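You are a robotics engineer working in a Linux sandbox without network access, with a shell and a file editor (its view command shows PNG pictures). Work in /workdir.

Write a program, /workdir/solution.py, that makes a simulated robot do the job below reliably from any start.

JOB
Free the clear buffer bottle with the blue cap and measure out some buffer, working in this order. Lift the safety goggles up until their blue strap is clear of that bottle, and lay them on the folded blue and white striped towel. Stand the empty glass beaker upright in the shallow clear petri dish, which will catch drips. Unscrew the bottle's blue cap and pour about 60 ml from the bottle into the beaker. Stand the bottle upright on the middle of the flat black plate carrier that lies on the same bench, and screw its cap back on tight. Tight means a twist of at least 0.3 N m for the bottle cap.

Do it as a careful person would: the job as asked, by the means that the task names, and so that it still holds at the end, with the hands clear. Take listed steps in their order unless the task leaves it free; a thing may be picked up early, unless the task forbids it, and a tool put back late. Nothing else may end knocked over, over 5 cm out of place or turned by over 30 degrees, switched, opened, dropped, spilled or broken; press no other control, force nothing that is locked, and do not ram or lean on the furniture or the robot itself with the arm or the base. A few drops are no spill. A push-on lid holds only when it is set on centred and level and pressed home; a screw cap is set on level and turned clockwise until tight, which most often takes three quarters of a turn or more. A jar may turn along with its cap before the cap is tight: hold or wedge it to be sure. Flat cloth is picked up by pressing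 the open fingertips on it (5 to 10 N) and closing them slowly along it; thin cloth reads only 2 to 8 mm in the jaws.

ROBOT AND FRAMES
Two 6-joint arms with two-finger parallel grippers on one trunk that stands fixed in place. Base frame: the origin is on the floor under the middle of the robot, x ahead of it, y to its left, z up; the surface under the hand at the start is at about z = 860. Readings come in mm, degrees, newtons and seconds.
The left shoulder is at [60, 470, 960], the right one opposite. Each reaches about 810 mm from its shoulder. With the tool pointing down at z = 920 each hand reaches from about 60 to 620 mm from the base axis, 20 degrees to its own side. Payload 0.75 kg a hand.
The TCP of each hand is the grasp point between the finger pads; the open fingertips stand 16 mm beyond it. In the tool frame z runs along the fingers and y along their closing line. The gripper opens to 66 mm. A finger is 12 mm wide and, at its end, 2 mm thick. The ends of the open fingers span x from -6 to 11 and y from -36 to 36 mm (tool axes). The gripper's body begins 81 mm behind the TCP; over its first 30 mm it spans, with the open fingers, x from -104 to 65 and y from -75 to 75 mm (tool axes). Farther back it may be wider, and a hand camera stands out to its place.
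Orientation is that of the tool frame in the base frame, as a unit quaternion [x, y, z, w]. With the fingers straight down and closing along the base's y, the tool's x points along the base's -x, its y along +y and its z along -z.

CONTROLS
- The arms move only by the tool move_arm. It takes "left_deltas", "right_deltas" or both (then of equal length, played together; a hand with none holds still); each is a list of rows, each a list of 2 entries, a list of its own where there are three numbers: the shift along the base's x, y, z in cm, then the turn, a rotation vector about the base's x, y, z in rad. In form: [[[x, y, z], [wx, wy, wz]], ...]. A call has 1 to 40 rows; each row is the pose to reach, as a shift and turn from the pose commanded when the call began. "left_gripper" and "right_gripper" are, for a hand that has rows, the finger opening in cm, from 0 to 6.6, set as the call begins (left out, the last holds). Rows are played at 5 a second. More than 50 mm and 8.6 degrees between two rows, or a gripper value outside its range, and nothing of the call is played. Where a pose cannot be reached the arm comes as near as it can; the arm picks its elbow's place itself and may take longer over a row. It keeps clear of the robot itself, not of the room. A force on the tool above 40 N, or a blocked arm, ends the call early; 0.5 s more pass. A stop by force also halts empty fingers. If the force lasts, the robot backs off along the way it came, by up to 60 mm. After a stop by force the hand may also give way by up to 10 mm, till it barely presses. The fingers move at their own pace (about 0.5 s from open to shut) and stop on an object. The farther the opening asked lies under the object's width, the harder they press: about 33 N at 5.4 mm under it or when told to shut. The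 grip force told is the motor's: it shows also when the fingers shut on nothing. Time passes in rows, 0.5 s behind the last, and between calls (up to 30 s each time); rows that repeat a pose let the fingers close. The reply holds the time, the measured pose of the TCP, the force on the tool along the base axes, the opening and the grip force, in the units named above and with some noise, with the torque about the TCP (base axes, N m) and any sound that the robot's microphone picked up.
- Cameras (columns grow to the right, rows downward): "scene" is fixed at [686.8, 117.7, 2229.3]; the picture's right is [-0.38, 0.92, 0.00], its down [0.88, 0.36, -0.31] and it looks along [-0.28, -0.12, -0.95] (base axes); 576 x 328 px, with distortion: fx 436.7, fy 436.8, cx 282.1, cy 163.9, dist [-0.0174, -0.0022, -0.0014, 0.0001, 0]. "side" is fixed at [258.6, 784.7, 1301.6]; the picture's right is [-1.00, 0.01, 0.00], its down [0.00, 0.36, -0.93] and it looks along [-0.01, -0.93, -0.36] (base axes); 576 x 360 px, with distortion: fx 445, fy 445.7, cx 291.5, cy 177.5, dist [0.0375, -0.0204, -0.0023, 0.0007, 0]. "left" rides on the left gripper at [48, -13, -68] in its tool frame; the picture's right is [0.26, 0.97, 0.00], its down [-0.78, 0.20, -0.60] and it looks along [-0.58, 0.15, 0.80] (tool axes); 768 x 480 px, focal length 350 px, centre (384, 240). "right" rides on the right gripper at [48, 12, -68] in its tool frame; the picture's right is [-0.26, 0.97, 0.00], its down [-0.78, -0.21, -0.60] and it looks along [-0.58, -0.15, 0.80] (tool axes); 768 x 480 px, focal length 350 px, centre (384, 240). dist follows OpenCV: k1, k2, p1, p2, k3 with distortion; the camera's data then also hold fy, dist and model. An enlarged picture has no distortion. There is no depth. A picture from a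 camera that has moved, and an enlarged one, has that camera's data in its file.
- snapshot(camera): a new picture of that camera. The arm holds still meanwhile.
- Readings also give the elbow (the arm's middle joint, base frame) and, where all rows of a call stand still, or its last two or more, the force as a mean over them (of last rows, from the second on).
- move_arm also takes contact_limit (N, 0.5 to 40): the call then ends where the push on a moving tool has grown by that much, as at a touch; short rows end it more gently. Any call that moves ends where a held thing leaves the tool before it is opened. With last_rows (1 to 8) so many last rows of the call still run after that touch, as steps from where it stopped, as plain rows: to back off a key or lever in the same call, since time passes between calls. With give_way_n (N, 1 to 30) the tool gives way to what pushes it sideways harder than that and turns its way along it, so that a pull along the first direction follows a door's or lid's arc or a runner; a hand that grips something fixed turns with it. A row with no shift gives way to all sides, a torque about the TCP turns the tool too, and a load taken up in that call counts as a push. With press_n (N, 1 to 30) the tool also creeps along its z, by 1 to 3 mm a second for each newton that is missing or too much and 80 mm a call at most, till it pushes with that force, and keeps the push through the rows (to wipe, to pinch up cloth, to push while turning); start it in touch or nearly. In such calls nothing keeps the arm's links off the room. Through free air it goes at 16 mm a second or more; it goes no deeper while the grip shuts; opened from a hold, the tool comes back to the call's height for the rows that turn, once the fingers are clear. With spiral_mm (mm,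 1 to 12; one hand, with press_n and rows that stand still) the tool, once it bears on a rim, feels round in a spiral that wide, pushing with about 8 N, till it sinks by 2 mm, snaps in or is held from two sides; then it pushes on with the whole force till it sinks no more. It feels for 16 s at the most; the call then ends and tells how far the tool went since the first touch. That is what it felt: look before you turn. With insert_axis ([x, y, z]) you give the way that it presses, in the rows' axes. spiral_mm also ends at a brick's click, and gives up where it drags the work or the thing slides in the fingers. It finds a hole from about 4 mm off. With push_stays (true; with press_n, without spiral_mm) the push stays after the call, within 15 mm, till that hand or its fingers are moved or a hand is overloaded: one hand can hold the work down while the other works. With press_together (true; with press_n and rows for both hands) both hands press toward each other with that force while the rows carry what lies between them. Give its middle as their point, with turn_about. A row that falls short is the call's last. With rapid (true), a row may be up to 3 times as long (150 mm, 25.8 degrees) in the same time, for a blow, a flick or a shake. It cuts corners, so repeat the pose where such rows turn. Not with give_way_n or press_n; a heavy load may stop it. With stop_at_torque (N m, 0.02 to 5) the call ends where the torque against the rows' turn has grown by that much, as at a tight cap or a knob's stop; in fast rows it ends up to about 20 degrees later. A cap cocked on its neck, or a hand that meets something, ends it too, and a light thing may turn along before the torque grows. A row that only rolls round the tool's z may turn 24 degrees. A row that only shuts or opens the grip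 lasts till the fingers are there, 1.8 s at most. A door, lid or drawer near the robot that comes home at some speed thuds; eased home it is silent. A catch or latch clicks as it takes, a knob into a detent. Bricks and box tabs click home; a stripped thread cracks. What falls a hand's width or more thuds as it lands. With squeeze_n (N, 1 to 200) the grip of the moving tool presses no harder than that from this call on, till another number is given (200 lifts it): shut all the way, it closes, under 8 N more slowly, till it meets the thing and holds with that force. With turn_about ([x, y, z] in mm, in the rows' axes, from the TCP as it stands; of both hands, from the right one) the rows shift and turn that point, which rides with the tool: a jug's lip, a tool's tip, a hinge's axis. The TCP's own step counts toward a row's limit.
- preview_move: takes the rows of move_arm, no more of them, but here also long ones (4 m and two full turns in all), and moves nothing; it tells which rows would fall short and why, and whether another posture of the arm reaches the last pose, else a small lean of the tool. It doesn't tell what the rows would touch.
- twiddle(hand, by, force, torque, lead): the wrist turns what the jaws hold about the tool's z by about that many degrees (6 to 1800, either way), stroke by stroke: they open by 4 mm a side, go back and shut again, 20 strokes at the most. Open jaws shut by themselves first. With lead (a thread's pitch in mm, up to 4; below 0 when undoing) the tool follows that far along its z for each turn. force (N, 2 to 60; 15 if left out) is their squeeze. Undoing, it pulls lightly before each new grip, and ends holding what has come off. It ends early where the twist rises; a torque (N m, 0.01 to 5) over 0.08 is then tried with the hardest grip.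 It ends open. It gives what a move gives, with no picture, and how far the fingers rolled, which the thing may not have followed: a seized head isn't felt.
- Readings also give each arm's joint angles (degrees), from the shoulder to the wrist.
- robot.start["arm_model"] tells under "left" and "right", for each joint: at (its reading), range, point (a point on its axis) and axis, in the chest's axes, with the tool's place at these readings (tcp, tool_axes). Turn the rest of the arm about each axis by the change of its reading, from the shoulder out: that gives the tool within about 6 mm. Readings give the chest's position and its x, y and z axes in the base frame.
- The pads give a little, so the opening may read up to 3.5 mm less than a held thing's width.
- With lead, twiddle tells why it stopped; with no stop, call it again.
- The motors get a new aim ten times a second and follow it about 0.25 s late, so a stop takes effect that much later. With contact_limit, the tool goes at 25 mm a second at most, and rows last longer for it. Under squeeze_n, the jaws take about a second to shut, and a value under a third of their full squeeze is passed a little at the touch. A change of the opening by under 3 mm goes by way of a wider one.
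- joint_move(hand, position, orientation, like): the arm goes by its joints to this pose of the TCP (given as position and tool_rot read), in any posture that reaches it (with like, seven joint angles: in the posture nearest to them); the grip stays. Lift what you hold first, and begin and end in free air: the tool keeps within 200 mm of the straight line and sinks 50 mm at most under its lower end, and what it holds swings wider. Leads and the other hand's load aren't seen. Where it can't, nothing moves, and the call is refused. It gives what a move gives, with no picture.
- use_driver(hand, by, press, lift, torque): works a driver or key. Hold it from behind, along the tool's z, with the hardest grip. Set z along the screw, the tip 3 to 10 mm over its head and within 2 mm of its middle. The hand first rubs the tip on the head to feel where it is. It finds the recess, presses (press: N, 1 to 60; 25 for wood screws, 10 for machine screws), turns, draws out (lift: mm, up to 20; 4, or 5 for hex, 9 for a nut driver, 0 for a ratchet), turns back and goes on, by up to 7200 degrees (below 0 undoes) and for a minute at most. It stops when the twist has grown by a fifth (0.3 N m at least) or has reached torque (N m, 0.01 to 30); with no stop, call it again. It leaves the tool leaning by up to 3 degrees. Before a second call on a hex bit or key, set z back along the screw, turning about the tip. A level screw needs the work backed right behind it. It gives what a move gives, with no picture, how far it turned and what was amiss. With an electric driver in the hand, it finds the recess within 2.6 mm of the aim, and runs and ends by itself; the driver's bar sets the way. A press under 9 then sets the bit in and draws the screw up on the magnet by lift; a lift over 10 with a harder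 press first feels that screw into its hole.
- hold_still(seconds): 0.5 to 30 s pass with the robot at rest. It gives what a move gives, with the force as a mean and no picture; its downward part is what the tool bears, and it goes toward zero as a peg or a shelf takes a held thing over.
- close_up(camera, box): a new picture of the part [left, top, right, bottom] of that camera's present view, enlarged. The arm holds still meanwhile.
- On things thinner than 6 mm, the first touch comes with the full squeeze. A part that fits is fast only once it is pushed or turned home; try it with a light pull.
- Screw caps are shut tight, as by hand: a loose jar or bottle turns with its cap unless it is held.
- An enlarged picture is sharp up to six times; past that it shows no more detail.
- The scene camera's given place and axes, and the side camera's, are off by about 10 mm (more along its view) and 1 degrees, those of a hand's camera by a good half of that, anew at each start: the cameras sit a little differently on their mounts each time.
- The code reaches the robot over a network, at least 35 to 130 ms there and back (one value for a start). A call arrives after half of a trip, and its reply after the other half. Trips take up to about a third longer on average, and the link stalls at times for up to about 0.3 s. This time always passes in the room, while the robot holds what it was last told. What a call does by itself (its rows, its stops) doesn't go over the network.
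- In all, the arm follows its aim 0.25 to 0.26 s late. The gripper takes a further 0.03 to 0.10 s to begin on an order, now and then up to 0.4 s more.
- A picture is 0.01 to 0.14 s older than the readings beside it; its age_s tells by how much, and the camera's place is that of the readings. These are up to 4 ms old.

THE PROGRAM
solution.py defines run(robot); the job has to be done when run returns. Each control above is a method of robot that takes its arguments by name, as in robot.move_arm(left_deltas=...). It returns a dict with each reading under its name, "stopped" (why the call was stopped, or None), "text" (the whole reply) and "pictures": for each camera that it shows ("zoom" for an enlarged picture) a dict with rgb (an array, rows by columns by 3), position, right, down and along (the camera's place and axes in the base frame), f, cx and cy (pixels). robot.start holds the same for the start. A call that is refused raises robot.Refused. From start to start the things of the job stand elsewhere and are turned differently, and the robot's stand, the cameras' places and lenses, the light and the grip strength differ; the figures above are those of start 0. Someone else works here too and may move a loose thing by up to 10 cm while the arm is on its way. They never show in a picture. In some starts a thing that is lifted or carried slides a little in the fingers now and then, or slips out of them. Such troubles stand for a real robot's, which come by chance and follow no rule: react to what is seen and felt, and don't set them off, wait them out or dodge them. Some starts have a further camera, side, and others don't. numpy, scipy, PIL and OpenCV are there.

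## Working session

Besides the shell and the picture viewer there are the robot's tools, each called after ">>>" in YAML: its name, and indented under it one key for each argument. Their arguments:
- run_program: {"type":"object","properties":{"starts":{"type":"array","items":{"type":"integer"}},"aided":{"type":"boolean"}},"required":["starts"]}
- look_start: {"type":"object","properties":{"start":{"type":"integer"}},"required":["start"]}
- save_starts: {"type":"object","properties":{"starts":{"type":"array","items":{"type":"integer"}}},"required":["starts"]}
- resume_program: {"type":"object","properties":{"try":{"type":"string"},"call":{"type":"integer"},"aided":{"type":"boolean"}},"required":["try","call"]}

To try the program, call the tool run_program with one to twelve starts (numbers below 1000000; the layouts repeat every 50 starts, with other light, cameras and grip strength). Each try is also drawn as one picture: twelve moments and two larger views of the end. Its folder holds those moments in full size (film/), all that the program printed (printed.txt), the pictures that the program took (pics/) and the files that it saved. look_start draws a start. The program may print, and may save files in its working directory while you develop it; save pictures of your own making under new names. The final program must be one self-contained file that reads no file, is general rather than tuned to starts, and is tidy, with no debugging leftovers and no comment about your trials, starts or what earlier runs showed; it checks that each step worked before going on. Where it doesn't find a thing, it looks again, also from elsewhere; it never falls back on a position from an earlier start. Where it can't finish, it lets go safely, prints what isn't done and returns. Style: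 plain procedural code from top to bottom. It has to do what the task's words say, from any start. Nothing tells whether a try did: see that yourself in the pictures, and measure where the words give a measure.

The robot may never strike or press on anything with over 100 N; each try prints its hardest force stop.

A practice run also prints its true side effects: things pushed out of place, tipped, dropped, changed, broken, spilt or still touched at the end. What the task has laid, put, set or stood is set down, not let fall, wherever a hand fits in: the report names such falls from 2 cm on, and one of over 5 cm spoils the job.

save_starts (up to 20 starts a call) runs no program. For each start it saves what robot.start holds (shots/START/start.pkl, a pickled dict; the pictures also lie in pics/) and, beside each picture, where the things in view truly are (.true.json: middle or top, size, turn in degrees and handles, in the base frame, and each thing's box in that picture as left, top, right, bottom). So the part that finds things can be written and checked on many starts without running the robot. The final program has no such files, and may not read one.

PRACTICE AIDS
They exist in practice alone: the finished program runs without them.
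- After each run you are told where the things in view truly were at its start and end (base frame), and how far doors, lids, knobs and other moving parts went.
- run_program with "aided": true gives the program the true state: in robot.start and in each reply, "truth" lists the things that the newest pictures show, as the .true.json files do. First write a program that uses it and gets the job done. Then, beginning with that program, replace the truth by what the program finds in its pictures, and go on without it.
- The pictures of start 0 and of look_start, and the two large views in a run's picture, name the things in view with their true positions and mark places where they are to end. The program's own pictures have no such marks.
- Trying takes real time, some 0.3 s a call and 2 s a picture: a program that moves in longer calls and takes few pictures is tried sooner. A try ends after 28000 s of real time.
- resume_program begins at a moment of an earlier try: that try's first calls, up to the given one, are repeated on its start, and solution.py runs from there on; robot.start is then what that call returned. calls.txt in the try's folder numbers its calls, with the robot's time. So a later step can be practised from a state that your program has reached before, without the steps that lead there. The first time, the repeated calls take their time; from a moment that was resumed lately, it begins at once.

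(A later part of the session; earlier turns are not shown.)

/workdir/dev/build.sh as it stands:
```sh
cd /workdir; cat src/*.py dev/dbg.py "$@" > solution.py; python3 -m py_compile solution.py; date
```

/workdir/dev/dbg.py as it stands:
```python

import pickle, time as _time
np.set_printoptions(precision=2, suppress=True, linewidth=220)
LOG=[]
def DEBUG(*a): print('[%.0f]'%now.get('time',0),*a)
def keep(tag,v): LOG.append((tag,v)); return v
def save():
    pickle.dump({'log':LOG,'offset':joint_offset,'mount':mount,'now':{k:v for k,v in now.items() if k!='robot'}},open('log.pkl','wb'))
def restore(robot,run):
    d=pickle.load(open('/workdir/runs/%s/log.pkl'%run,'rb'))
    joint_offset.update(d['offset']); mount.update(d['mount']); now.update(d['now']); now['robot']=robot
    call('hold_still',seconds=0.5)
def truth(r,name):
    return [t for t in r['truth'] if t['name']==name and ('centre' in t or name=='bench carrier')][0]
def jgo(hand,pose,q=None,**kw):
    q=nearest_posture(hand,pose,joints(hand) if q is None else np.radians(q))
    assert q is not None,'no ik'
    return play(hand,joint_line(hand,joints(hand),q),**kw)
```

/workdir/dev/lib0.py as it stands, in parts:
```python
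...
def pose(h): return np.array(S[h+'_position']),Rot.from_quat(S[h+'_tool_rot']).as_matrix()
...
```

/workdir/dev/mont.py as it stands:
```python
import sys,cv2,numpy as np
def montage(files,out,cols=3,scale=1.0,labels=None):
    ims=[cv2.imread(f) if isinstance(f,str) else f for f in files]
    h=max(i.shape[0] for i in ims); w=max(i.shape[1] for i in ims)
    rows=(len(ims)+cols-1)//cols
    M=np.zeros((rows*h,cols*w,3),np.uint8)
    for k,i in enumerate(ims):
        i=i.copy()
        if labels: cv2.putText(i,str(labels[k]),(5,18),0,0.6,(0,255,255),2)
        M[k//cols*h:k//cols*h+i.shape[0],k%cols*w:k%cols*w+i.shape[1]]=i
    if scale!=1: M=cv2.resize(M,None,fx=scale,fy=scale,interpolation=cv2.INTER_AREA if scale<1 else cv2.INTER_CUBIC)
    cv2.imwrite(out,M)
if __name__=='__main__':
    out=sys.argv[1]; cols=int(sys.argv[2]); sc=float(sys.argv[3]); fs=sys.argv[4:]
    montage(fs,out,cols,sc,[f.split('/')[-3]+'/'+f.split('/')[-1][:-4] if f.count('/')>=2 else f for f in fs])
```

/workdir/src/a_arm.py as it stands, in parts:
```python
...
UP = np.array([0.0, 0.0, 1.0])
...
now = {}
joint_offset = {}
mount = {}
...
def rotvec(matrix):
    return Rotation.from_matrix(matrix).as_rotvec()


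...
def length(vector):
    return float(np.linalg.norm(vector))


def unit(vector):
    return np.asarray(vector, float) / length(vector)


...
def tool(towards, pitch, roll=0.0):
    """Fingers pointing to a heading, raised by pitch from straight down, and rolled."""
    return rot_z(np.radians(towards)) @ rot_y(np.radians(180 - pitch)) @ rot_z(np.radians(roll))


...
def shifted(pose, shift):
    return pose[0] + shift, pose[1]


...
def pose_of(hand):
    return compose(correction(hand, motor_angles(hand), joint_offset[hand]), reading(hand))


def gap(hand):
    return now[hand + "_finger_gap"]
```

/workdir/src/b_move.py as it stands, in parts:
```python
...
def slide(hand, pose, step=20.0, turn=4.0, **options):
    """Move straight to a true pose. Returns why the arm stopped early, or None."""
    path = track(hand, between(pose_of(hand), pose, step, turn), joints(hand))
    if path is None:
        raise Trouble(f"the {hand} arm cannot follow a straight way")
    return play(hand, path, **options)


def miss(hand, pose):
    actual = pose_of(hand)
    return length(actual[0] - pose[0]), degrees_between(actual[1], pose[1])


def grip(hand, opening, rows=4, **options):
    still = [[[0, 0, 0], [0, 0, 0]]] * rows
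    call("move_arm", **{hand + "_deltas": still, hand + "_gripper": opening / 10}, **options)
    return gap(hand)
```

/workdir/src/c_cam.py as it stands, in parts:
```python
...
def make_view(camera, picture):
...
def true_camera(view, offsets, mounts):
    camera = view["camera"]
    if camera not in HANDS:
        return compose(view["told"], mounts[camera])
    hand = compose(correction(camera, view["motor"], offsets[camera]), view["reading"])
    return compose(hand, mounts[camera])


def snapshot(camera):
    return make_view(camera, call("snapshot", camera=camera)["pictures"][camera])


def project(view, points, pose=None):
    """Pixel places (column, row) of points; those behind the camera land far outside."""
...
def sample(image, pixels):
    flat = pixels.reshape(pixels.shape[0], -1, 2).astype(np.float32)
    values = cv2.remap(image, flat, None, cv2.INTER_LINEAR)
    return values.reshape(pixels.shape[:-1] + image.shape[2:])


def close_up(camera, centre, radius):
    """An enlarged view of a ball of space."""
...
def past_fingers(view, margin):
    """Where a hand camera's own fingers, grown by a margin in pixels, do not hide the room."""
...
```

>>> run_program:
  starts: [2,5,22]
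  aided: true

```text
start 2: the program ran to its end; ended at 65 s after 38 calls; force stops 0; side effects: none; picture: runs/006_start2/film.png
truly, at the start (base frame, mm): safety goggles middle [365.0, 50.0, 897.0], turned -90.0 degrees; blotting towel top [285.0, -250.0, 876.0], turned -109.0 degrees; lab beaker middle [292.0, 248.0, 907.0], turned -101.0 degrees; petri dish top [429.0, 298.0, 864.0], turned 71.0 degrees; buffer bottle middle [375.0, 50.0, 934.0], turned -90.0 degrees; bench carrier top [555.0, -46.0, 884.0], turned -68.0 degrees; bottle cap middle [375.0, 50.0, 1003.0], turned -90.0 degrees; petri dish middle [429.0, 298.0, 867.0], turned 71.0 degrees; blotting towel middle [285.0, -250.0, 868.0], turned -109.0 degrees; teaching block middle [550.0, -610.0, 877.0], turned -82.0 degrees; plate lid middle [570.0, 170.0, 872.0], turned -6.0 degrees; microplate middle [570.0, 170.0, 867.0], turned -6.0 degrees; bench plate reader open key middle [671.0, -278.0, 1042.0], slid to -0.0 (shut 0.0, open 3.0); plate nest middle [570.0, 360.0, 872.0], turned -90.0 degrees
truly, at the end (base frame, mm): safety goggles middle [365.0, 50.0, 897.0], turned -90.0 degrees; blotting towel top [285.0, -250.0, 876.0], turned -109.0 degrees; lab beaker middle [292.0, 248.0, 907.0], turned -101.0 degrees; petri dish top [429.0, 298.0, 864.0], turned 71.0 degrees; buffer bottle middle [375.0, 50.0, 934.0], turned -90.0 degrees; bench carrier top [555.0, -46.0, 884.0], turned -68.0 degrees
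truly, parts that move: bench plate reader open key slides from 0 (shut) to 3 (open) mm: -0 at the start, -0 to -0 on the way, -0 at the end; barcode scan key slides from 0 (shut) to 3 (open) mm: -0 at the start, -0 to -0 on the way, -0 at the end; dispenser wash key slides from 0 (shut) to 3 (open) mm: -0 at the start, -0 to -0 on the way, -0 at the end; bench plate reader read key slides from 0 (shut) to 3 (open) mm: -0 at the start, -0 to -0 on the way, -0 at the end; bench plate reader tray slides from 0 (shut) to 190 (open) mm: 0 at the start, 0 to 0 on the way, 0 at the end; incubator door turns from 0 (shut) to 115 (open) degrees: 0 at the start, 0 to 0 on the way, 0 at the end
[3] left [-27.  -9.  91.  -0.  99.  -2.] (3.865229618017512, 0.9462140340459263)
[6] left [-34.  23.  55.   1. 112. -68.] (4.787483681434368, 1.0956952051510533)
[10] left [-51.  18.  62.  -1. 102.   8.] (12.362847568420502, 2.217883760489224)
[16] left [-55.  27.  53.  -5.  62. 171.] (8.469356528096021, 3.8121179177534117)
[18] left [-73.  13.  80.  34.  64.  94.] (11.34636505670425, 2.145352201673576)
[21] left [-20. -12. 110. -42.  61. 168.] (10.137060717979393, 1.9845016597892338)
[25] left [-58. -28. 123.  40.  75.  62.] (6.729784543356394, 1.6093423288902402)
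[28] left [-12.  -7.  92.   1.  94.  57.] (5.787918451395214, 0.8501866620061721)
[35] right [ 28. -10.  91.  -0.  98.   2.] (3.307567081708427, 0.861655028466359)
[38] right [ 34.  24.  54.  -0. 112.  68.] (4.342810150121648, 0.6339729458136097)
[42] right [ 51.  19.  62.   1. 102.  -8.] (14.854965499791946, 2.6453803772395674)
[48] right [  55.   27.   53.    4.   62. -171.] (9.833615815151648, 3.817639776973654)
[50] right [ 73.  13.  80. -33.  63. -94.] (13.355897573731173, 1.992969599546513)
[53] right [  20.  -13.  109.   42.   61. -167.] (11.262326580240789, 1.9271268970919848)
[57] right [ 57. -28. 123. -40.  75. -62.] (5.205766033928071, 1.4112495393304665)
[60] right [ 12.  -6.  91.  -1.  95. -57.] (3.163858403911276, 0.716062879348001)
[65] cal 2.5 32 1764 [0.99 1.6  2.51] [ 0.24 -0.17  0.22 -1.05  0.1  -0.51 -1.83  9.93 -5.62  0.62 -0.06 -0.43  0.35  0.43 -0.71 -1.6   1.81 -4.4   0.43  1.39 -3.9   0.01 -0.36  0.39  5.68  5.03  7.45  0.55  0.7   0.11]
[65] cal 2.5 20 2300 [0.83 1.45 2.36] [ 0.23 -0.15  0.28 -1.05  0.08 -0.72 -1.82  9.16 -6.55  0.51 -0.14 -0.22  0.39  0.43 -0.69 -1.59  1.83 -4.38  0.59  1.28 -4.13 -0.01 -0.38  0.36  3.89  5.15  7.29  0.58  0.79  0.08]
[65] cal 1.5 6 6923 [0.65 1.16 1.81] [ 0.24 -0.16  0.3  -1.05  0.07 -0.64 -1.9   9.38 -6.91  0.52 -0.09 -0.27  0.39  0.42 -0.69 -1.58  1.82 -4.31  0.62  1.05 -4.   -0.04 -0.35  0.3   4.    4.88  7.02  0.58  0.8   0.09]
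[65] cal 1.5 4 6880 [0.64 1.15 1.77] [ 0.24 -0.16  0.31 -1.05  0.07 -0.63 -1.92  9.36 -6.9   0.52 -0.08 -0.28  0.39  0.42 -0.69 -1.58  1.82 -4.36  0.63  1.08 -3.99 -0.04 -0.38  0.34  4.16  4.61  6.99  0.57  0.79  0.09]
[65] shared [np.int64(2840), np.int64(771), np.int64(597)] {'left': array([[281.05, 127.72],
       [505.41, 185.42]]), 'right': array([[264.  , 202.13],
       [498.  , 143.57]])}
True 168.81660389900208

start 5: the program ran to its end; ended at 67 s after 38 calls; force stops 0; side effects: none; picture: runs/006_start5/film.png
truly, at the start (base frame, mm): safety goggles middle [365.0, 50.0, 897.0], turned -90.0 degrees; blotting towel top [343.0, -152.0, 876.0], turned 87.0 degrees; lab beaker middle [263.0, 245.0, 907.0], turned 165.0 degrees; petri dish top [384.0, 271.0, 864.0], turned 120.0 degrees; buffer bottle middle [375.0, 50.0, 934.0], turned -90.0 degrees; bench carrier top [597.0, -204.0, 884.0], turned 3.0 degrees; bottle cap middle [375.0, 50.0, 1003.0], turned -90.0 degrees; blotting towel middle [343.0, -152.0, 868.0], turned 87.0 degrees; petri dish middle [384.0, 271.0, 867.0], turned 120.0 degrees; plate lid middle [570.0, 170.0, 872.0], turned -6.0 degrees; microplate middle [570.0, 170.0, 867.0], turned -6.0 degrees; plate nest middle [570.0, 360.0, 872.0], turned -90.0 degrees; plate carrier middle [597.0, -199.0, 875.0], turned 3.0 degrees
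truly, at the end (base frame, mm): safety goggles middle [365.0, 50.0, 897.0], turned -90.0 degrees; blotting towel top [343.0, -152.0, 876.0], turned 87.0 degrees; lab beaker middle [263.0, 245.0, 907.0], turned 165.0 degrees; petri dish top [384.0, 271.0, 864.0], turned 120.0 degrees; buffer bottle middle [375.0, 50.0, 934.0], turned -90.0 degrees; bench carrier top [597.0, -204.0, 884.0], turned 3.0 degrees
truly, parts that move: bench plate reader open key slides from 0 (shut) to 3 (open) mm: -0 at the start, -0 to -0 on the way, -0 at the end; incubator door turns from 0 (shut) to 115 (open) degrees: 0 at the start, 0 to 0 on the way, 0 at the end; barcode scan key slides from 0 (shut) to 3 (open) mm: -0 at the start, -0 to -0 on the way, -0 at the end; dispenser wash key slides from 0 (shut) to 3 (open) mm: -0 at the start, -0 to -0 on the way, -0 at the end; bench plate reader read key slides from 0 (shut) to 3 (open) mm: -0 at the start, -0 to -0 on the way, -0 at the end; bench plate reader tray slides from 0 (shut) to 190 (open) mm: 0 at the start, 0 to 0 on the way, 0 at the end; dispenser fill key slides from 0 (shut) to 3 (open) mm: -0 at the start, -0 to -0 on the way, -0 at the end
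[5] left [-27.  -9.  90.  -1. 100.  -2.] (2.71477439209971, 1.4513380664363764)
[8] left [-34.  22.  56.   2. 112. -68.] (5.289612462175237, 1.48386051238768)
[12] left [-51.  18.  62.  -1. 102.   8.] (11.969962405955767, 2.0585820169343343)
[18] left [-55.  27.  53.  -4.  62. 171.] (8.331266410336296, 3.3800146835831866)
[21] left [-73.  13.  80.  33.  63.  94.] (11.638298844762577, 2.070500579116369)
[24] left [-19. -12. 110. -42.  61. 168.] (10.11434624679214, 1.7967594248416485)
[28] left [-58. -28. 123.  40.  75.  61.] (5.777542730261842, 1.5143742384974535)
[31] left [-13.  -6.  91.   1.  95.  57.] (2.5238858928247536, 0.9300146630440529)
[37] right [ 27. -11.  92.   0.  98.   2.] (4.286023798347385, 1.0274728295472835)
[40] right [ 34.  24.  54.  -0. 113.  68.] (3.959797974644797, 0.9525222150067616)
[44] right [ 51.  19.  61.   1. 102.  -8.] (14.18273598428737, 2.359420415859288)
[50] right [  55.   27.   52.    4.   62. -171.] (9.908077512817641, 3.773224075963019)
[53] right [ 73.  13.  80. -34.  64. -94.] (12.091732712891313, 2.3272483038807223)
[56] right [  20.  -12.  109.   42.   61. -168.] (9.876234100101115, 1.8013503120250063)
[59] right [ 58. -28. 123. -40.  75. -61.] (4.827007354458835, 1.5615783256552778)
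[63] right [ 12.  -6.  91.  -1.  95. -57.] (5.004997502496694, 0.958789415316045)
[67] cal 2.5 32 1150 [1.37 2.2  3.23] [ 1.2   0.06 -0.34 -3.67 -0.05 -2.31 -3.34 -7.08 -1.15 -0.09 -0.11  0.86  1.33  0.2  -0.21 -4.37 -0.6  -5.39  0.42  9.25 -1.66 -0.13 -0.11 -0.12 -3.58  8.19 -5.65 -0.17  0.31  0.48]
[67] cal 2.5 20 2159 [1.   1.58 2.38] [ 1.2   0.05 -0.41 -3.68  0.01 -1.32 -4.09 -6.07 -0.38  0.05  0.43  0.02  1.36  0.17 -0.17 -4.4  -0.62 -5.87  0.56 10.85 -1.6   0.07 -0.31  0.29 -7.05  6.8  -5.19 -0.26  0.48  0.48]
[67] cal 1.5 6 6304 [0.78 1.22 1.82] [ 1.19  0.03 -0.37 -3.67  0.02 -1.5  -4.41 -6.32 -0.54 -0.    0.39  0.16  1.38  0.18 -0.18 -4.39 -0.61 -5.78  0.64 10.63 -1.4   0.04 -0.28  0.23 -7.48  6.63 -5.03 -0.26  0.5   0.48]
[67] cal 1.5 4 6249 [0.78 1.21 1.8 ] [ 1.19  0.03 -0.37 -3.67  0.02 -1.44 -4.43 -6.23 -0.59  0.    0.43  0.12  1.38  0.17 -0.17 -4.39 -0.61 -5.74  0.59 10.67 -1.46  0.04 -0.26  0.2  -7.37  6.8  -5.17 -0.25  0.49  0.48]
[67] shared [np.int64(2524), np.int64(764), np.int64(587)] {'left': array([[281.46, 167.42],
       [519.84, 222.76]]), 'right': array([[262.83, 178.27],
       [503.19, 115.48]])}
True 158.54553627967834

start 22: the program ran to its end; ended at 68 s after 38 calls; force stops 0; side effects: none; picture: runs/006_start22/film.png
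truly, at the start (base frame, mm): safety goggles middle [415.0, -100.0, 897.0], turned -90.0 degrees; blotting towel top [366.0, -398.0, 876.0], turned 55.0 degrees; lab beaker middle [343.0, 169.0, 907.0], turned 93.0 degrees; petri dish top [485.0, 106.0, 864.0], turned -3.0 degrees; buffer bottle middle [425.0, -100.0, 934.0], turned -90.0 degrees; bench carrier top [595.0, -315.0, 884.0], turned 151.0 degrees; bottle cap middle [425.0, -100.0, 1003.0], turned -90.0 degrees; petri dish middle [485.0, 106.0, 867.0], turned -3.0 degrees; blotting towel middle [366.0, -398.0, 868.0], turned 55.0 degrees
truly, at the end (base frame, mm): safety goggles middle [415.0, -100.0, 897.0], turned -90.0 degrees; blotting towel top [366.0, -398.0, 876.0], turned 55.0 degrees; lab beaker middle [343.0, 169.0, 907.0], turned 93.0 degrees; petri dish top [485.0, 106.0, 864.0], turned -3.0 degrees; buffer bottle middle [425.0, -100.0, 934.0], turned -90.0 degrees; bench carrier top [595.0, -315.0, 884.0], turned 151.0 degrees; blotting towel middle [366.0, -398.0, 868.0], turned 55.0 degrees
truly, parts that move: bench plate reader open key slides from 0 (shut) to 3 (open) mm: -0 at the start, -0 to -0 on the way, -0 at the end; dispenser wash key slides from 0 (shut) to 3 (open) mm: -0 at the start, -0 to -0 on the way, -0 at the end; dispenser fill key slides from 0 (shut) to 3 (open) mm: -0 at the start, -0 to -0 on the way, -0 at the end; bench plate reader read key slides from 0 (shut) to 3 (open) mm: -0 at the start, -0 to -0 on the way, -0 at the end; bench plate reader tray slides from 0 (shut) to 190 (open) mm: 0 at the start, 0 to 0 on the way, 0 at the end
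 -2.] (3.8923000912056294, 1.3374636325407416)
[8] left [-35.  23.  55.   2. 113. -69.] (6.3015871016752945, 1.5455963088227023)
[12] left [-51.  18.  62.  -1. 102.   9.] (12.4791826655434, 2.4644322728104493)
[18] left [-55.  27.  53.  -4.  62. 171.] (8.737276463521164, 3.9160661839988076)
[21] left [-73.  13.  80.  34.  64.  94.] (11.152578177264683, 2.0578734652840245)
[24] left [-20. -12. 110. -43.  60. 168.] (8.2951793229562, 1.3564734767202742)
[28] left [-58. -29. 123.  40.  76.  61.] (6.754257916307298, 1.1411132142765168)
[31] left [-13.  -6.  91.   1.  95.  58.] (3.6359317925395636, 0.9868673596573114)
[38] right [ 28. -11.  92.   0.  99.   2.] (6.363175307973277, 0.9391945071812867)
[41] right [ 34.  24.  55.  -0. 112.  69.] (7.142828571371334, 0.9159196136131592)
[44] right [ 51.  19.  61.   1. 103.  -8.] (11.319452283569426, 2.582603735213804)
[50] right [  55.   27.   53.    4.   62. -171.] (7.7730302971235945, 3.6696570992159945)
[53] right [ 73.  13.  80. -33.  64. -94.] (11.614645926587698, 2.300636890759492)
[56] right [  20.  -12.  109.   42.   61. -167.] (11.00227249253539, 2.079267676816377)
[60] right [ 58. -28. 123. -40.  75. -62.] (6.2361847310675405, 1.748479581312753)
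[63] right [ 12.  -6.  92.  -1.  95. -57.] (3.4957116585896513, 1.0015343198172046)
[68] cal 2.5 32 1239 [1.35 2.09 3.22] [ -0.74  -0.25   0.29  -0.81  -4.33   1.76  -4.72  -7.4    8.07  -0.37   0.13   0.59  -0.88  -0.2    0.51  -0.21  -0.51  -2.97   0.87  -2.02   4.76   0.11  -0.38   0.92 -14.67  -6.07 -14.09  -0.7   -0.1    1.57]
[68] cal 2.5 20 2046 [1.19 1.88 2.67] [ -0.69  -0.43   0.39  -0.88  -4.34   2.57  -5.2   -6.98   9.14  -0.27   0.56   0.03  -0.9   -0.22   0.53  -0.21  -0.55  -2.66   0.86  -2.16   5.1    0.11  -0.21   0.65 -23.26  -3.96 -16.62  -0.59   0.34   1.57]
[68] cal 1.5 6 6224 [1.02 1.63 2.33] [ -0.72  -0.39   0.29  -0.87  -4.29   2.41  -5.05  -7.     9.41  -0.28   0.45   0.17  -0.92  -0.32   0.64  -0.21  -0.56  -2.69   0.99  -2.12   5.35   0.12  -0.25   0.71 -23.38  -7.61 -16.25  -0.74   0.35   1.59]
[68] cal 1.5 4 6162 [1.   1.61 2.28] [ -0.73  -0.37   0.25  -0.87  -4.27   2.36  -5.    -7.02   9.44  -0.28   0.41   0.22  -0.93  -0.33   0.65  -0.21  -0.56  -2.69   1.02  -2.12   5.36   0.12  -0.25   0.7  -23.35  -7.06 -16.1   -0.71   0.35   1.59]
[68] shared [np.int64(2322), np.int64(343), np.int64(698)] {'left': array([[266.1 , 156.2 ],
       [532.65, 218.46]]), 'right': array([[247.38, 211.37],
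       [507.97, 144.73]])}
True 164.20471453666687
```

```bash
cd /workdir; cat > dev/off.py <<'E'
import sys,glob,json
sys.path.insert(0,'/workdir/dev')
for _f in sorted(glob.glob('/workdir/src/*.py'))+['/workdir/dev/dbg.py']: exec(compile(open(_f).read(),_f,'exec'))
from mont import montage
def load(run):
    d=pickle.load(open(f'/workdir/runs/{run}/log.pkl','rb'))
    joint_offset.update(d['offset']); mount.update(d['mount']); now.update(d['now']); return d['log']
def fix(v): v['pose']=true_camera(v,joint_offset,mount); return v
def bgr(v,g=.7): return np.ascontiguousarray((255*(v['rgb'][...,::-1]/255.)**g).astype(np.uint8))
def draw(im,v,P,col=(0,255,0),closed=False,k=1):
    cv2.polylines(im,[np.round(((project(v,P)+.5)*k-.5)*8).astype(np.int32)],closed,col,1,cv2.LINE_AA,3)
def old_views(run):
    out=[]
    for t,r in pickle.load(open(f'/workdir/runs/{run}/log.pkl','rb')):
        if t=='snap':
            h=list(r['pictures'])[0]; now.update(r['state']); out.append(make_view(h,r['pictures'][h]))
    return out
def facing(v,centre,r,n=400,up=UP):
    "the view resampled on a plane through centre that faces the camera"
    a=unit(centre-v['pose'][0]); x=unit(np.cross(a,up)); y=np.cross(a,x); t=np.linspace(-r,r,n)
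    P=centre+t[None,:,None]*x+t[:,None,None]*y
    w=dict(v,pose=(v['pose'][0],np.stack([x,y,a],1)),f=length(centre-v['pose'][0])*(n-1)/2/r,cx=n/2,cy=n/2,rgb=sample(v['rgb'],project(v,P))); w.pop('dist',0); w.pop('fy',0); return w
E
python3 - <<'E'
from dev.off import *
L=load('006_start2'); V=old_views('004_start2')+[fix(v) for v in dict(L)['views']]
c=np.array([365,50,910.]); S=[]
for v in V:
    P=c+np.array([[i,j,k] for i in(-70,0,70) for j in(-70,0,70) for k in(-40,0,60)])
    S.append(sample(past_fingers(v,0).astype(np.float32),project(v,P)[None]).mean())
idx=np.argsort(S)[::-1][:12]; print(idx,np.array(S)[idx])
montage([bgr(facing(V[i],c,120)) for i in idx],'pics/m1.png',4,1,idx)
pickle.dump([V[i] for i in idx],open('pics/gv.pkl','wb'))
E
```

```text
[70 69 68 65 36 15 46 64 35 13 57 63] [1.   1.   1.   1.   1.   1.   0.96 0.93 0.89 0.89 0.89 0.85]Traceback (most recent call last):
  File "<stdin>", line 8, in <module>
  File "/workdir/dev/mont.py", line 9, in montage
    if labels: cv2.putText(i,str(labels[k]),(5,18),0,0.6,(0,255,255),2)
       ^^^^^^
ValueError: The truth value of an array with more than one element is ambiguous. Use a.any() or a.all()
```

View /workdir/pics/m1.png

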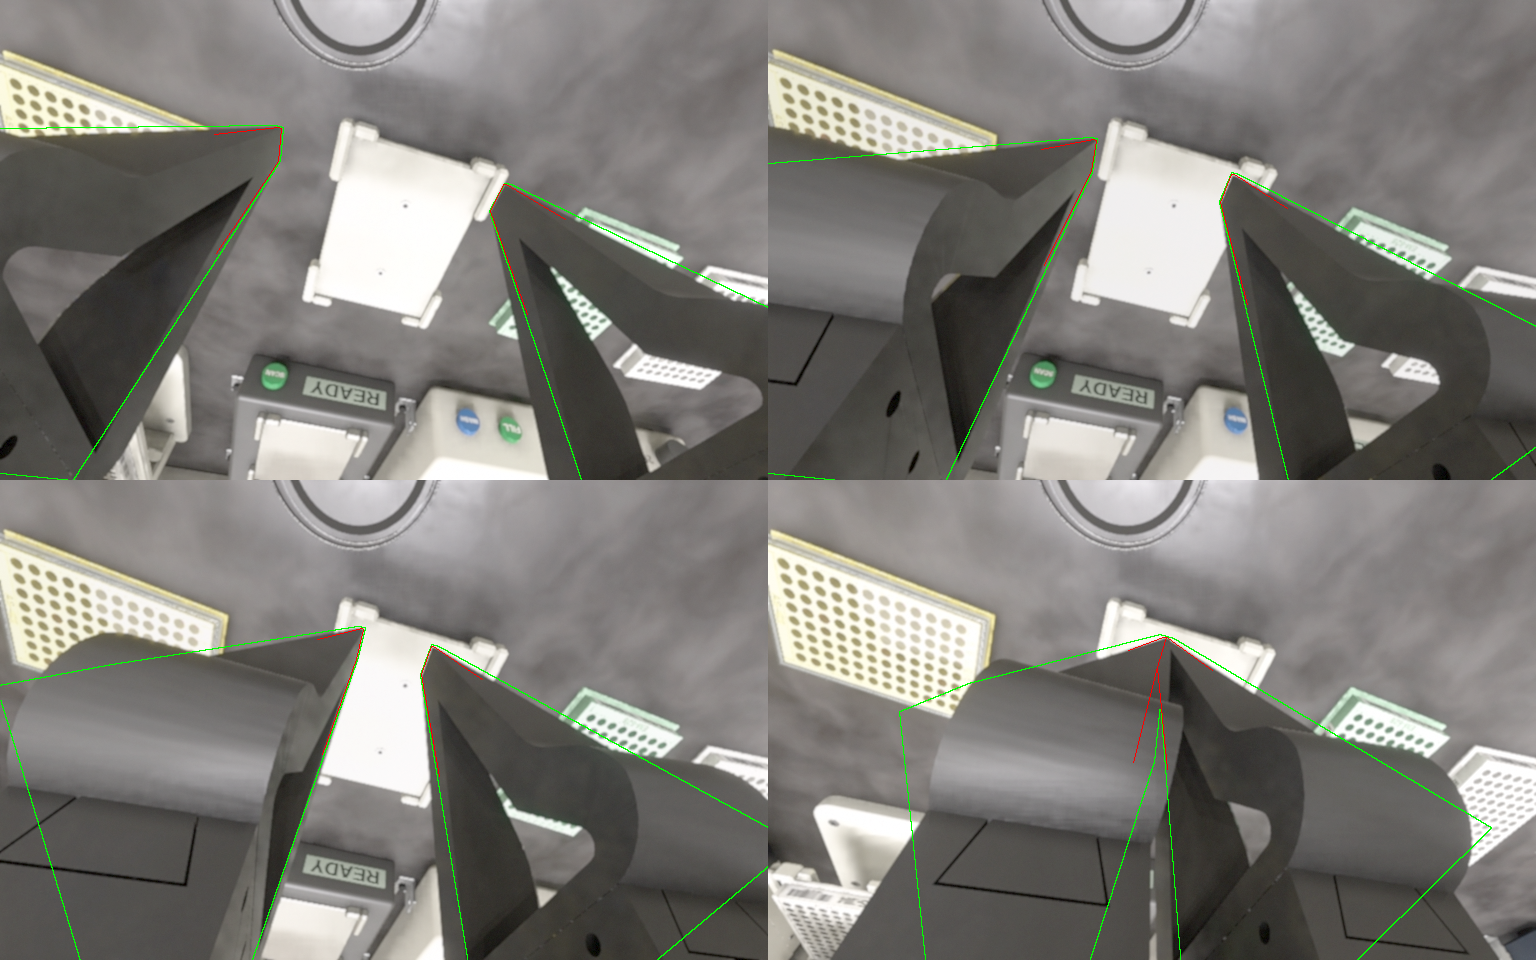

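```bash
cd /workdir; sed -i 's/if labels: cv2/if labels is not None: cv2/' dev/mont.py; python3 - <<'E'
from dev.off import *
L=load('006_start2'); V=old_views('004_start2')+[fix(v) for v in dict(L)['views']]
c=np.array([365,50,910.]); idx=[69,65,36,15,46,64,35,13]
ims=[]
for i in idx:
    w=facing(V[i],c,120); im=bgr(w); a=np.linspace(0,2*np.pi,60)
    for z,r in((860,33),(965,33),(1011,21),(995,21)): draw(im,w,np.stack([375+r*np.cos(a),50+r*np.sin(a),z+0*a],1))
    ims.append(im)
montage(ims,'pics/m1.png',4,1,idx)
# blue carving
xs,ys,zs=np.meshgrid(np.arange(280,460,1.5),np.arange(-40,140,1.5),np.arange(858,930,1.5),indexing='ij'); P=np.stack([xs,ys,zs],-1).reshape(len(xs),-1,3)
num=0;den=0
for v in V:
    c_=v['rgb'].astype(np.float32); blue=((c_[...,2]-c_[...,0])/(c_[...,2]+10)>.3).astype(np.float32)
    ok=past_fingers(v,4)&((c_.max(2)<170)|(blue>0)); px=project(v,P)
    o=sample(ok.astype(np.float32),px); num=num+o*sample(blue,px); den=den+o
s=(num/(den+2)).reshape(xs.shape)
ang=np.degrees(np.arctan2(ys-50,xs-375)); rad=np.hypot(xs-375,ys-50)
for a in range(-110,111,15):
    m=(np.abs(ang-a)<3)&(rad>45); t=m&(s>.8*s[m].max())
    print(a,'%.2f'%s[m].max(),'r %.1f'%rad[t].mean(),'xy %.1f %.1f'%(xs[t].mean()-375,ys[t].mean()-50),'z',zs[t].min(),zs[t].max())
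E
```

```text
-110 0.30 r 60.6 xy -19.3 -57.4 z 865.5 928.5
-95 0.86 r 81.0 xy -7.4 -80.6 z 886.5 904.5
-80 0.80 r 82.6 xy 14.4 -81.3 z 879.0 901.5
-65 0.87 r 80.6 xy 33.9 -73.1 z 874.5 894.0
-50 0.92 r 76.1 xy 48.8 -58.4 z 867.0 888.0
-35 0.95 r 71.1 xy 58.2 -40.8 z 862.5 885.0
-20 0.94 r 67.0 xy 62.8 -23.2 z 862.5 883.5
-5 0.94 r 65.5 xy 65.2 -5.6 z 859.5 883.5
10 0.91 r 65.9 xy 64.9 11.6 z 861.0 882.0
25 0.94 r 69.1 xy 62.6 29.2 z 862.5 880.5
40 0.86 r 73.1 xy 55.8 47.1 z 865.5 885.0
55 0.90 r 76.8 xy 43.8 63.0 z 871.5 891.0
70 0.92 r 79.5 xy 27.2 74.7 z 876.0 897.0
85 0.91 r 78.8 xy 7.0 78.4 z 883.5 901.5
100 0.92 r 77.0 xy -12.0 76.0 z 888.0 904.5
```

View /workdir/pics/m1.png

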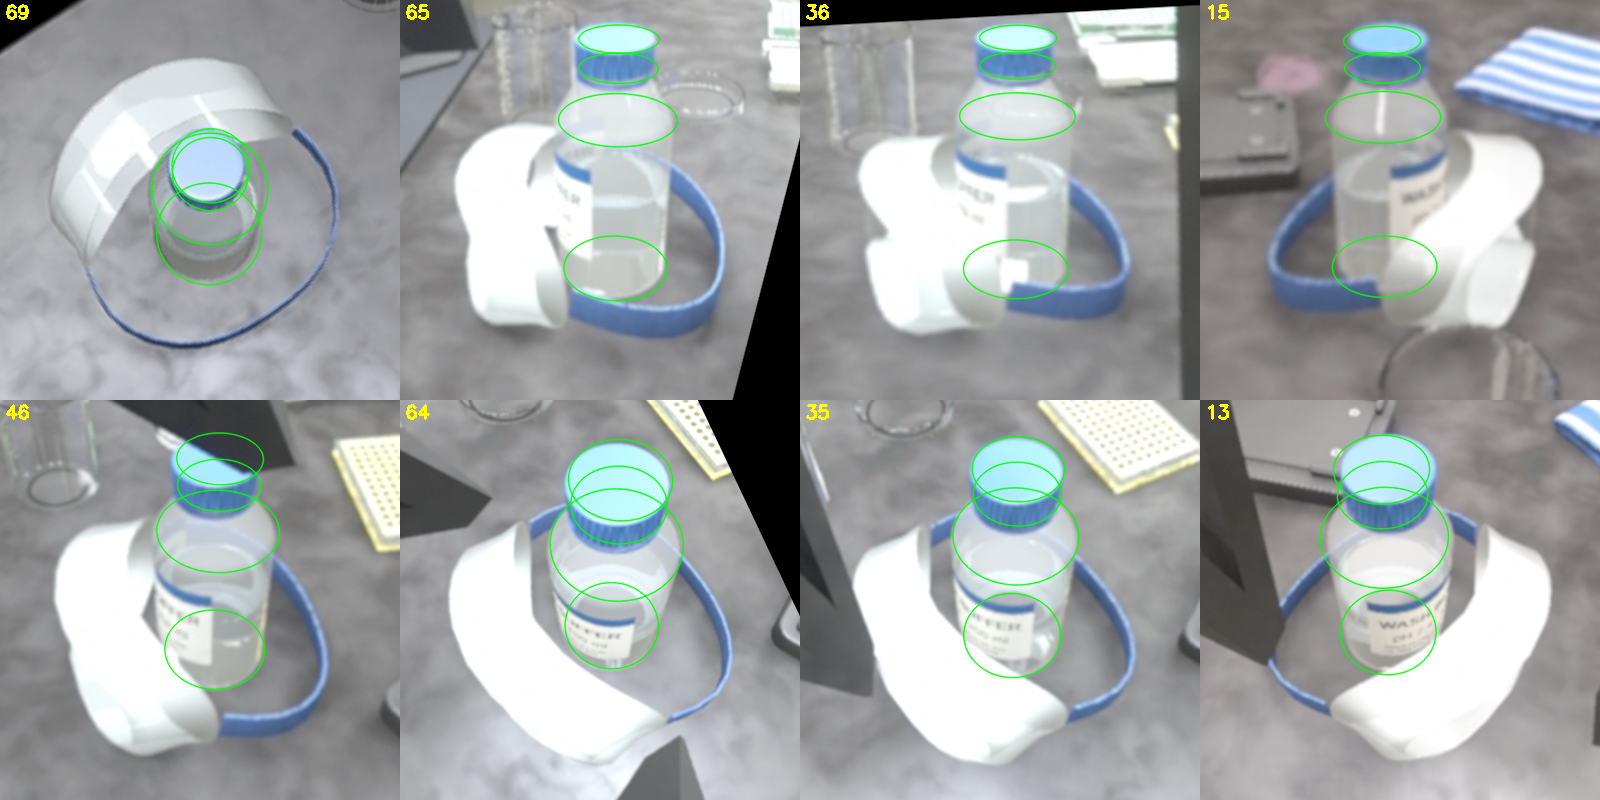

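```bash
cd /workdir; python3 - <<'E'
s=open('dev/dbg.py').read()
s=s.replace("def DEBUG(*a): print('[%.0f]'%now.get('time',0),*a)","def DEBUG(*a):\n    with open('debug.txt','a') as f: print('[%.0f]'%now.get('time',0),*a,file=f)")
s+='''def err(hand,pose):
    a=pose_of(hand); return np.r_[a[0]-pose[0],np.degrees(rotvec(a[1]@pose[1].T))].round(1)
def st(hand): return 'gap',gap(hand),now[hand+'_finger_force'],'F',now[hand+'_force'],'T',now[hand+'_torque']
def fine(hand,pose,n=4,tol=1.0):
    for k in range(n):
        slide(hand,pose)
        d,a=miss(hand,pose)
        if d<tol and a<.7: break
    return err(hand,pose)
def tr(r,*names):
    return [(t['name'],t['centre'],t['yaw'],t['tilt'],t['foot_top_z']) for t in r['truth'] if t['name'] in names and 'centre' in t]
def peek(cam,c,r,*names):
    v=keep('peek',close_up(cam,np.array(c,float),r)); DEBUG('  peek',len(LOG),tr(now['last'],*names)); return v
def fixside(robot):
    mount['side']=np.zeros(3),np.eye(3); now['whole','side']=make_view('side',robot.snapshot(camera='side')['pictures']['side'])
_call=call
def call(control,**a):
    r=_call(control,**a); now['last']={k:v for k,v in r.items() if k!='pictures'}
    if r.get('stopped'): DEBUG('STOP',control,r['stopped'])
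    for k in r:
        if 'sound' in k or 'hear' in k or 'short' in k: DEBUG('NOTE',k,r[k])
    return r
'''
open('dev/dbg.py','w').write(s)
E
cat > dev/exp4.py <<'E'
def run(robot):
    restore(robot,'006_start2'); fixside(robot)
    h='right'; P=(np.array([400,-60,1020.]),tool(45,38))
    jgo(h,(np.array([350,-250,1100.]),tool(30,20)))
    jgo(h,P,rest=0); DEBUG('arr',err(h,P),st(h))
    for k in range(4): call('hold_still',seconds=.5); DEBUG('hold',err(h,P),st(h))
    for ax in range(3):
        for d in(1,1,1,1,1,1,-1,-1,-1,-1,-1,-1):
            a=pose_of(h); v=[0,0,0]; v[ax]=d/10
            call('move_arm',right_deltas=[[v,[0,0,0]]]); DEBUG('step',ax,d,err(h,a),now[h+'_force'])
    for k in range(5): slide(h,P); DEBUG('corr',err(h,P))
    R=tool(45,38); tip=np.array([375+46,50-62,870.]); G=(tip-R@[4,0,16],R)
    grip(h,30)
    DEBUG(fine(h,shifted(G,-70*R[:,2])))
    keep('pre',snapshot(h))
    DEBUG(fine(h,G),st(h)); keep('at',snapshot(h))
    grip(h,0,rows=6); DEBUG(st(h)); peek('side',[375,50,930],160,'safety goggles')
    slide(h,shifted(G,30*UP),step=10); DEBUG(st(h)); peek('side',[375,50,930],160,'safety goggles')
    slide(h,shifted(G,175*UP),step=15); DEBUG(st(h),err(h,shifted(G,175*UP))); peek('side',[375,50,1020],160,'safety goggles','buffer bottle')
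    keep('held',snapshot(h))
    rel=G[0]-[365,50,860]
    T=(np.array([285,-250,878.])+rel,R)
    jgo(h,shifted(T,160*UP)); slide(h,shifted(T,20*UP)); peek('side',[285,-250,930],160,'safety goggles')
    DEBUG(slide(h,T,step=5),err(h,T),st(h)); peek('side',[285,-250,930],160,'safety goggles')
    grip(h,30); slide(h,shifted(T,100*UP)); peek('side',[285,-250,930],160,'safety goggles')
    jgo(h,(np.array([300,-470,1160.]),tool(0,0)))
    save()
E
bash dev/build.sh dev/exp4.py; tail -2 runs/006_start2/calls.txt
```

```text
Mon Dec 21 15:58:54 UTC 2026
37 65.1 s close_up
38 65.2 s close_up
```

>>> resume_program:
  try: "runs/006_start2"
  call: 38
  aided: true

```text
start 2: the program ran to its end; ended at 141 s after 76 calls; force stops 0; side effects: none; picture: runs/007_start2/film.png
truly, at the start (base frame, mm): safety goggles middle [365.0, 50.0, 897.0], turned -90.0 degrees; blotting towel top [285.0, -250.0, 876.0], turned -109.0 degrees; lab beaker middle [292.0, 248.0, 907.0], turned -101.0 degrees; petri dish top [429.0, 298.0, 864.0], turned 71.0 degrees; buffer bottle middle [375.0, 50.0, 934.0], turned -90.0 degrees; bench carrier top [555.0, -46.0, 884.0], turned -68.0 degrees; bottle cap middle [375.0, 50.0, 1003.0], turned -90.0 degrees; petri dish middle [429.0, 298.0, 867.0], turned 71.0 degrees; blotting towel middle [285.0, -250.0, 868.0], turned -109.0 degrees; teaching block middle [550.0, -610.0, 877.0], turned -82.0 degrees; plate lid middle [570.0, 170.0, 872.0], turned -6.0 degrees; microplate middle [570.0, 170.0, 867.0], turned -6.0 degrees; bench plate reader open key middle [671.0, -278.0, 1042.0], slid to -0.0 (shut 0.0, open 3.0); plate nest middle [570.0, 360.0, 872.0], turned -90.0 degrees
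truly, at the end (base frame, mm): safety goggles middle [285.0, -247.0, 914.0], turned -95.0 degrees; blotting towel top [285.0, -250.0, 876.0], turned -109.0 degrees; lab beaker middle [292.0, 248.0, 907.0], turned -101.0 degrees; petri dish top [429.0, 298.0, 864.0], turned 71.0 degrees; buffer bottle middle [375.0, 50.0, 934.0], turned -90.0 degrees; bench carrier top [555.0, -46.0, 884.0], turned -68.0 degrees; blotting towel middle [285.0, -250.0, 868.0], turned -109.0 degrees; teaching block middle [550.0, -610.0, 877.0], turned -82.0 degrees; bench plate reader open key middle [671.0, -278.0, 1042.0], slid to -0.0 (shut 0.0, open 3.0); incubator door middle [728.0, -527.0, 1034.0], turned to 0.0 degrees (shut 0.0, open 115.0)
truly, parts that move: bench plate reader open key slides from 0 (shut) to 3 (open) mm: -0 at the start, -0 to -0 on the way, -0 at the end; barcode scan key slides from 0 (shut) to 3 (open) mm: -0 at the start, -0 to -0 on the way, -0 at the end; bench plate reader read key slides from 0 (shut) to 3 (open) mm: -0 at the start, -0 to -0 on the way, -0 at the end; bench plate reader tray slides from 0 (shut) to 190 (open) mm: 0 at the start, 0 to 0 on the way, 0 at the end; dispenser wash key slides from 0 (shut) to 3 (open) mm: -0 at the start, -0 to -0 on the way, -0 at the end; incubator door turns from 0 (shut) to 115 (open) degrees: 0 at the start, 0 to 0 on the way, 0 at the end
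```

```bash
cd /workdir; cat runs/007_start2/debug.txt | cut -c1-200; python3 dev/mont.py pics/m1.png 3 0.7 $(ls runs/007_start2/pics/*.png | tail -9)
```

```text
[72] arr [-1.4 -2.9 -9.2 -1.   0.6 -0.4] ('gap', 66.0, 0.0, 'F', [-8.7, -12.1, -3.1], 'T', [-0.29, 0.25, -0.07])
[73] hold [-1.  -1.7 -9.7 -0.9  0.5 -0.2] ('gap', 66.0, 0.0, 'F', [-8.1, -11.7, -1.1], 'T', [-0.26, 0.28, -0.06])
[74] hold [-0.9 -1.4 -9.4 -0.9  0.4 -0.2] ('gap', 66.0, 0.1, 'F', [-8.0, -10.8, -2.2], 'T', [-0.23, 0.24, -0.05])
[76] hold [-0.8 -1.2 -9.2 -0.9  0.4 -0.2] ('gap', 66.0, 0.0, 'F', [-6.5, -9.9, -0.6], 'T', [-0.24, 0.21, -0.02])
[76] hold [-0.7 -0.8 -8.8 -0.8  0.5 -0.2] ('gap', 66.0, 0.0, 'F', [-6.6, -9.9, -0.2], 'T', [-0.22, 0.26, -0.01])
[77] step 0 1 [-0.   0.1  0.1  0.  -0.1 -0. ] [-7.2, -8.3, -1.0]
[78] step 0 1 [ 0.1  0.3 -0.6 -0.   0.1  0. ] [-9.6, -11.2, -1.8]
[79] step 0 1 [ 0.3  0.   0.4  0.1 -0.1  0.1] [-10.5, -11.8, -2.8]
[80] step 0 1 [ 0.7  0.5  0.7  0.2 -0.1  0.1] [-11.2, -11.7, -3.8]
[80] step 0 1 [ 0.8 -0.  -0.1 -0.  -0.  -0. ] [-10.9, -11.9, -3.7]
[81] step 0 1 [ 1.2  0.  -0.1 -0.   0.   0. ] [-10.9, -11.3, -3.7]
[82] step 0 -1 [ 0.3  0.3  0.2 -0.   0.   0. ] [-8.3, -9.4, -2.3]
[83] step 0 -1 [0.1 0.  0.  0.  0.  0. ] [-2.4, -2.5, 2.2]
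[84] step 0 -1 [ 0.1 -0.1  0.  -0.1 -0.1 -0. ] [0.6, -0.5, 3.0]
[84] step 0 -1 [-0.2  0.2 -0.1  0.   0.  -0.1] [1.0, -0.9, 2.9]
[85] step 0 -1 [-0.9  0.7 -0.2  0.  -0.  -0. ] [3.4, 2.7, 2.9]
[86] step 0 -1 [-0.8 -0.1 -1.  -0.3  0.1 -0.1] [5.1, 4.5, 5.1]
[87] step 1 1 [-0.4  0.3 -0.1  0.  -0.   0. ] [1.3, -0.2, 2.3]
[87] step 1 1 [-1.   0.8 -0.2  0.  -0.  -0. ] [-2.5, -3.0, 0.8]
[88] step 1 1 [-0.3  0.3 -0.   0.1  0.   0. ] [-4.3, -7.2, -0.9]
[89] step 1 1 [-0.2  0.3  0.1  0.  -0.1 -0. ] [-3.7, -7.8, -2.0]
[90] step 1 1 [ 0.2  0.9  1.3  0.2 -0.1  0.1] [-9.5, -13.1, -5.1]
[90] step 1 1 [-0.8  1.   0.4 -0.  -0.  -0. ] [-9.4, -13.2, -4.1]
[91] step 1 -1 [0.3 0.4 0.1 0.  0.  0. ] [-4.4, -7.9, -0.4]
[92] step 1 -1 [-0.   0.1 -0.  -0.  -0.   0.1] [-2.3, -2.6, 0.7]
[93] step 1 -1 [-0.1 -0.  -0.2  0.1  0.1 -0.1] [-0.2, 1.3, 3.7]
[94] step 1 -1 [-0.1 -0.  -0.2 -0.1  0.1  0.1] [0.6, 4.1, 3.0]
[94] step 1 -1 [ 0.1 -0.8 -1.2 -0.3  0.1 -0.1] [3.4, 6.5, 4.4]
[95] step 1 -1 [-0.4 -0.8 -1.7 -0.1  0.2  0. ] [4.5, 7.4, 5.4]
[96] step 2 1 [ 0.  -0.1 -0.2 -0.1 -0.1 -0. ] [1.8, 5.2, 0.7]
[96] step 2 1 [-0.1 -0.1  0.   0.1  0.1  0. ] [1.6, 3.2, -0.9]
[97] step 2 1 [-0.1 -0.3 -0.4 -0.1 -0.   0.1] [1.0, 1.1, -1.4]
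[98] step 2 1 [ 0.3 -0.6  0.3 -0.1  0.2 -0. ] [-2.4, -1.2, -3.5]
[99] step 2 1 [-0.5 -0.7 -0.7 -0.1  0.1 -0. ] [-5.1, -5.6, -6.9]
[100] step 2 1 [ 0.1 -0.   0.5 -0.   0.  -0. ] [-4.9, -5.7, -6.2]
[100] step 2 -1 [-0.1 -0.1  0.3 -0.   0.  -0. ] [0.4, 1.0, -0.4]
[101] step 2 -1 [0.1 0.  0.1 0.  0.  0. ] [-1.6, -1.0, -0.9]
[102] step 2 -1 [ 0.1  0.1  0.2  0.1 -0.1 -0.1] [-1.0, 0.3, 0.5]
[103] step 2 -1 [0.5 0.5 0.3 0.1 0.  0.1] [3.4, 5.9, 3.4]
[103] step 2 -1 [ 0.1  0.3  0.1  0.1 -0.1  0. ] [3.9, 7.3, 3.7]
[104] step 2 -1 [-0.1  0.3 -0.7  0.1  0.   0. ] [4.2, 8.0, 4.8]
[105] corr [  0.8   0.6 -11.7  -0.8   0.8   0. ]
[106] corr [ 0.2  0.1 -2.3  0.   0.2  0.1]
[107] corr [ 0.6 -0.4 -0.8 -0.1 -0.2  0.1]
[108] corr [ 0.5 -0.9 -0.5 -0.2 -0.2  0. ]
[109] corr [-0.3 -0.4 -0.4  0.   0.2 -0.1]
[115] [ 0.6  0.5  0.4 -0.2 -0.1 -0.1]
[120] [ 1.8  0.4  0.4 -0.  -0.4 -0.2] ('gap', 30.0, 0.1, 'F', [1.3, 0.9, 4.7], 'T', [-0.35, 0.33, -0.11])
[122] ('gap', 4.3, 32.7, 'F', [4.1, 6.9, 5.4], 'T', [-0.45, 0.43, 0.01])
[122]   peek 3 [('safety goggles', [368.0, 49.0, 902.0], -91.0, 7, [854.0, 950.0])]
[123] ('gap', 4.2, 32.5, 'F', [-0.7, -0.3, -11.5], 'T', [0.25, -0.32, 0.08])
[123]   peek 4 [('safety goggles', [363.0, 42.0, 900.0], -90.0, 3, [857.0, 942.0])]
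[127] ('gap', 4.2, 33.2, 'F', [2.2, 2.1, -9.4], 'T', [0.21, -0.31, 0.06]) [ 6.7  7.9 -0.3 -0.1  0.   0.3]
[127]   peek 5 [('safety goggles', [371.0, 56.0, 1073.0], -90.0, 6, [1024.0, 1121.0]), ('buffer bottle', [375.0, 50.0, 934.0], -90.0, 0, [860.0, 1008.0])]
[132]   peek 7 [('safety goggles', [282.0, -255.0, 943.0], -90.0, 7, [892.0, 994.0])]
[134] None [ 0.6 -0.1  1.5  0.2 -0.1 -0.3] ('gap', 4.2, 33.2, 'F', [1.7, -3.0, 7.1], 'T', [0.08, 0.49, 0.41])
[134]   peek 8 [('safety goggles', [286.0, -252.0, 919.0], -90.0, 6, [870.0, 967.0])]
[138]   peek 9 [('safety goggles', [285.0, -247.0, 914.0], -95.0, 1, [875.0, 953.0])]
```

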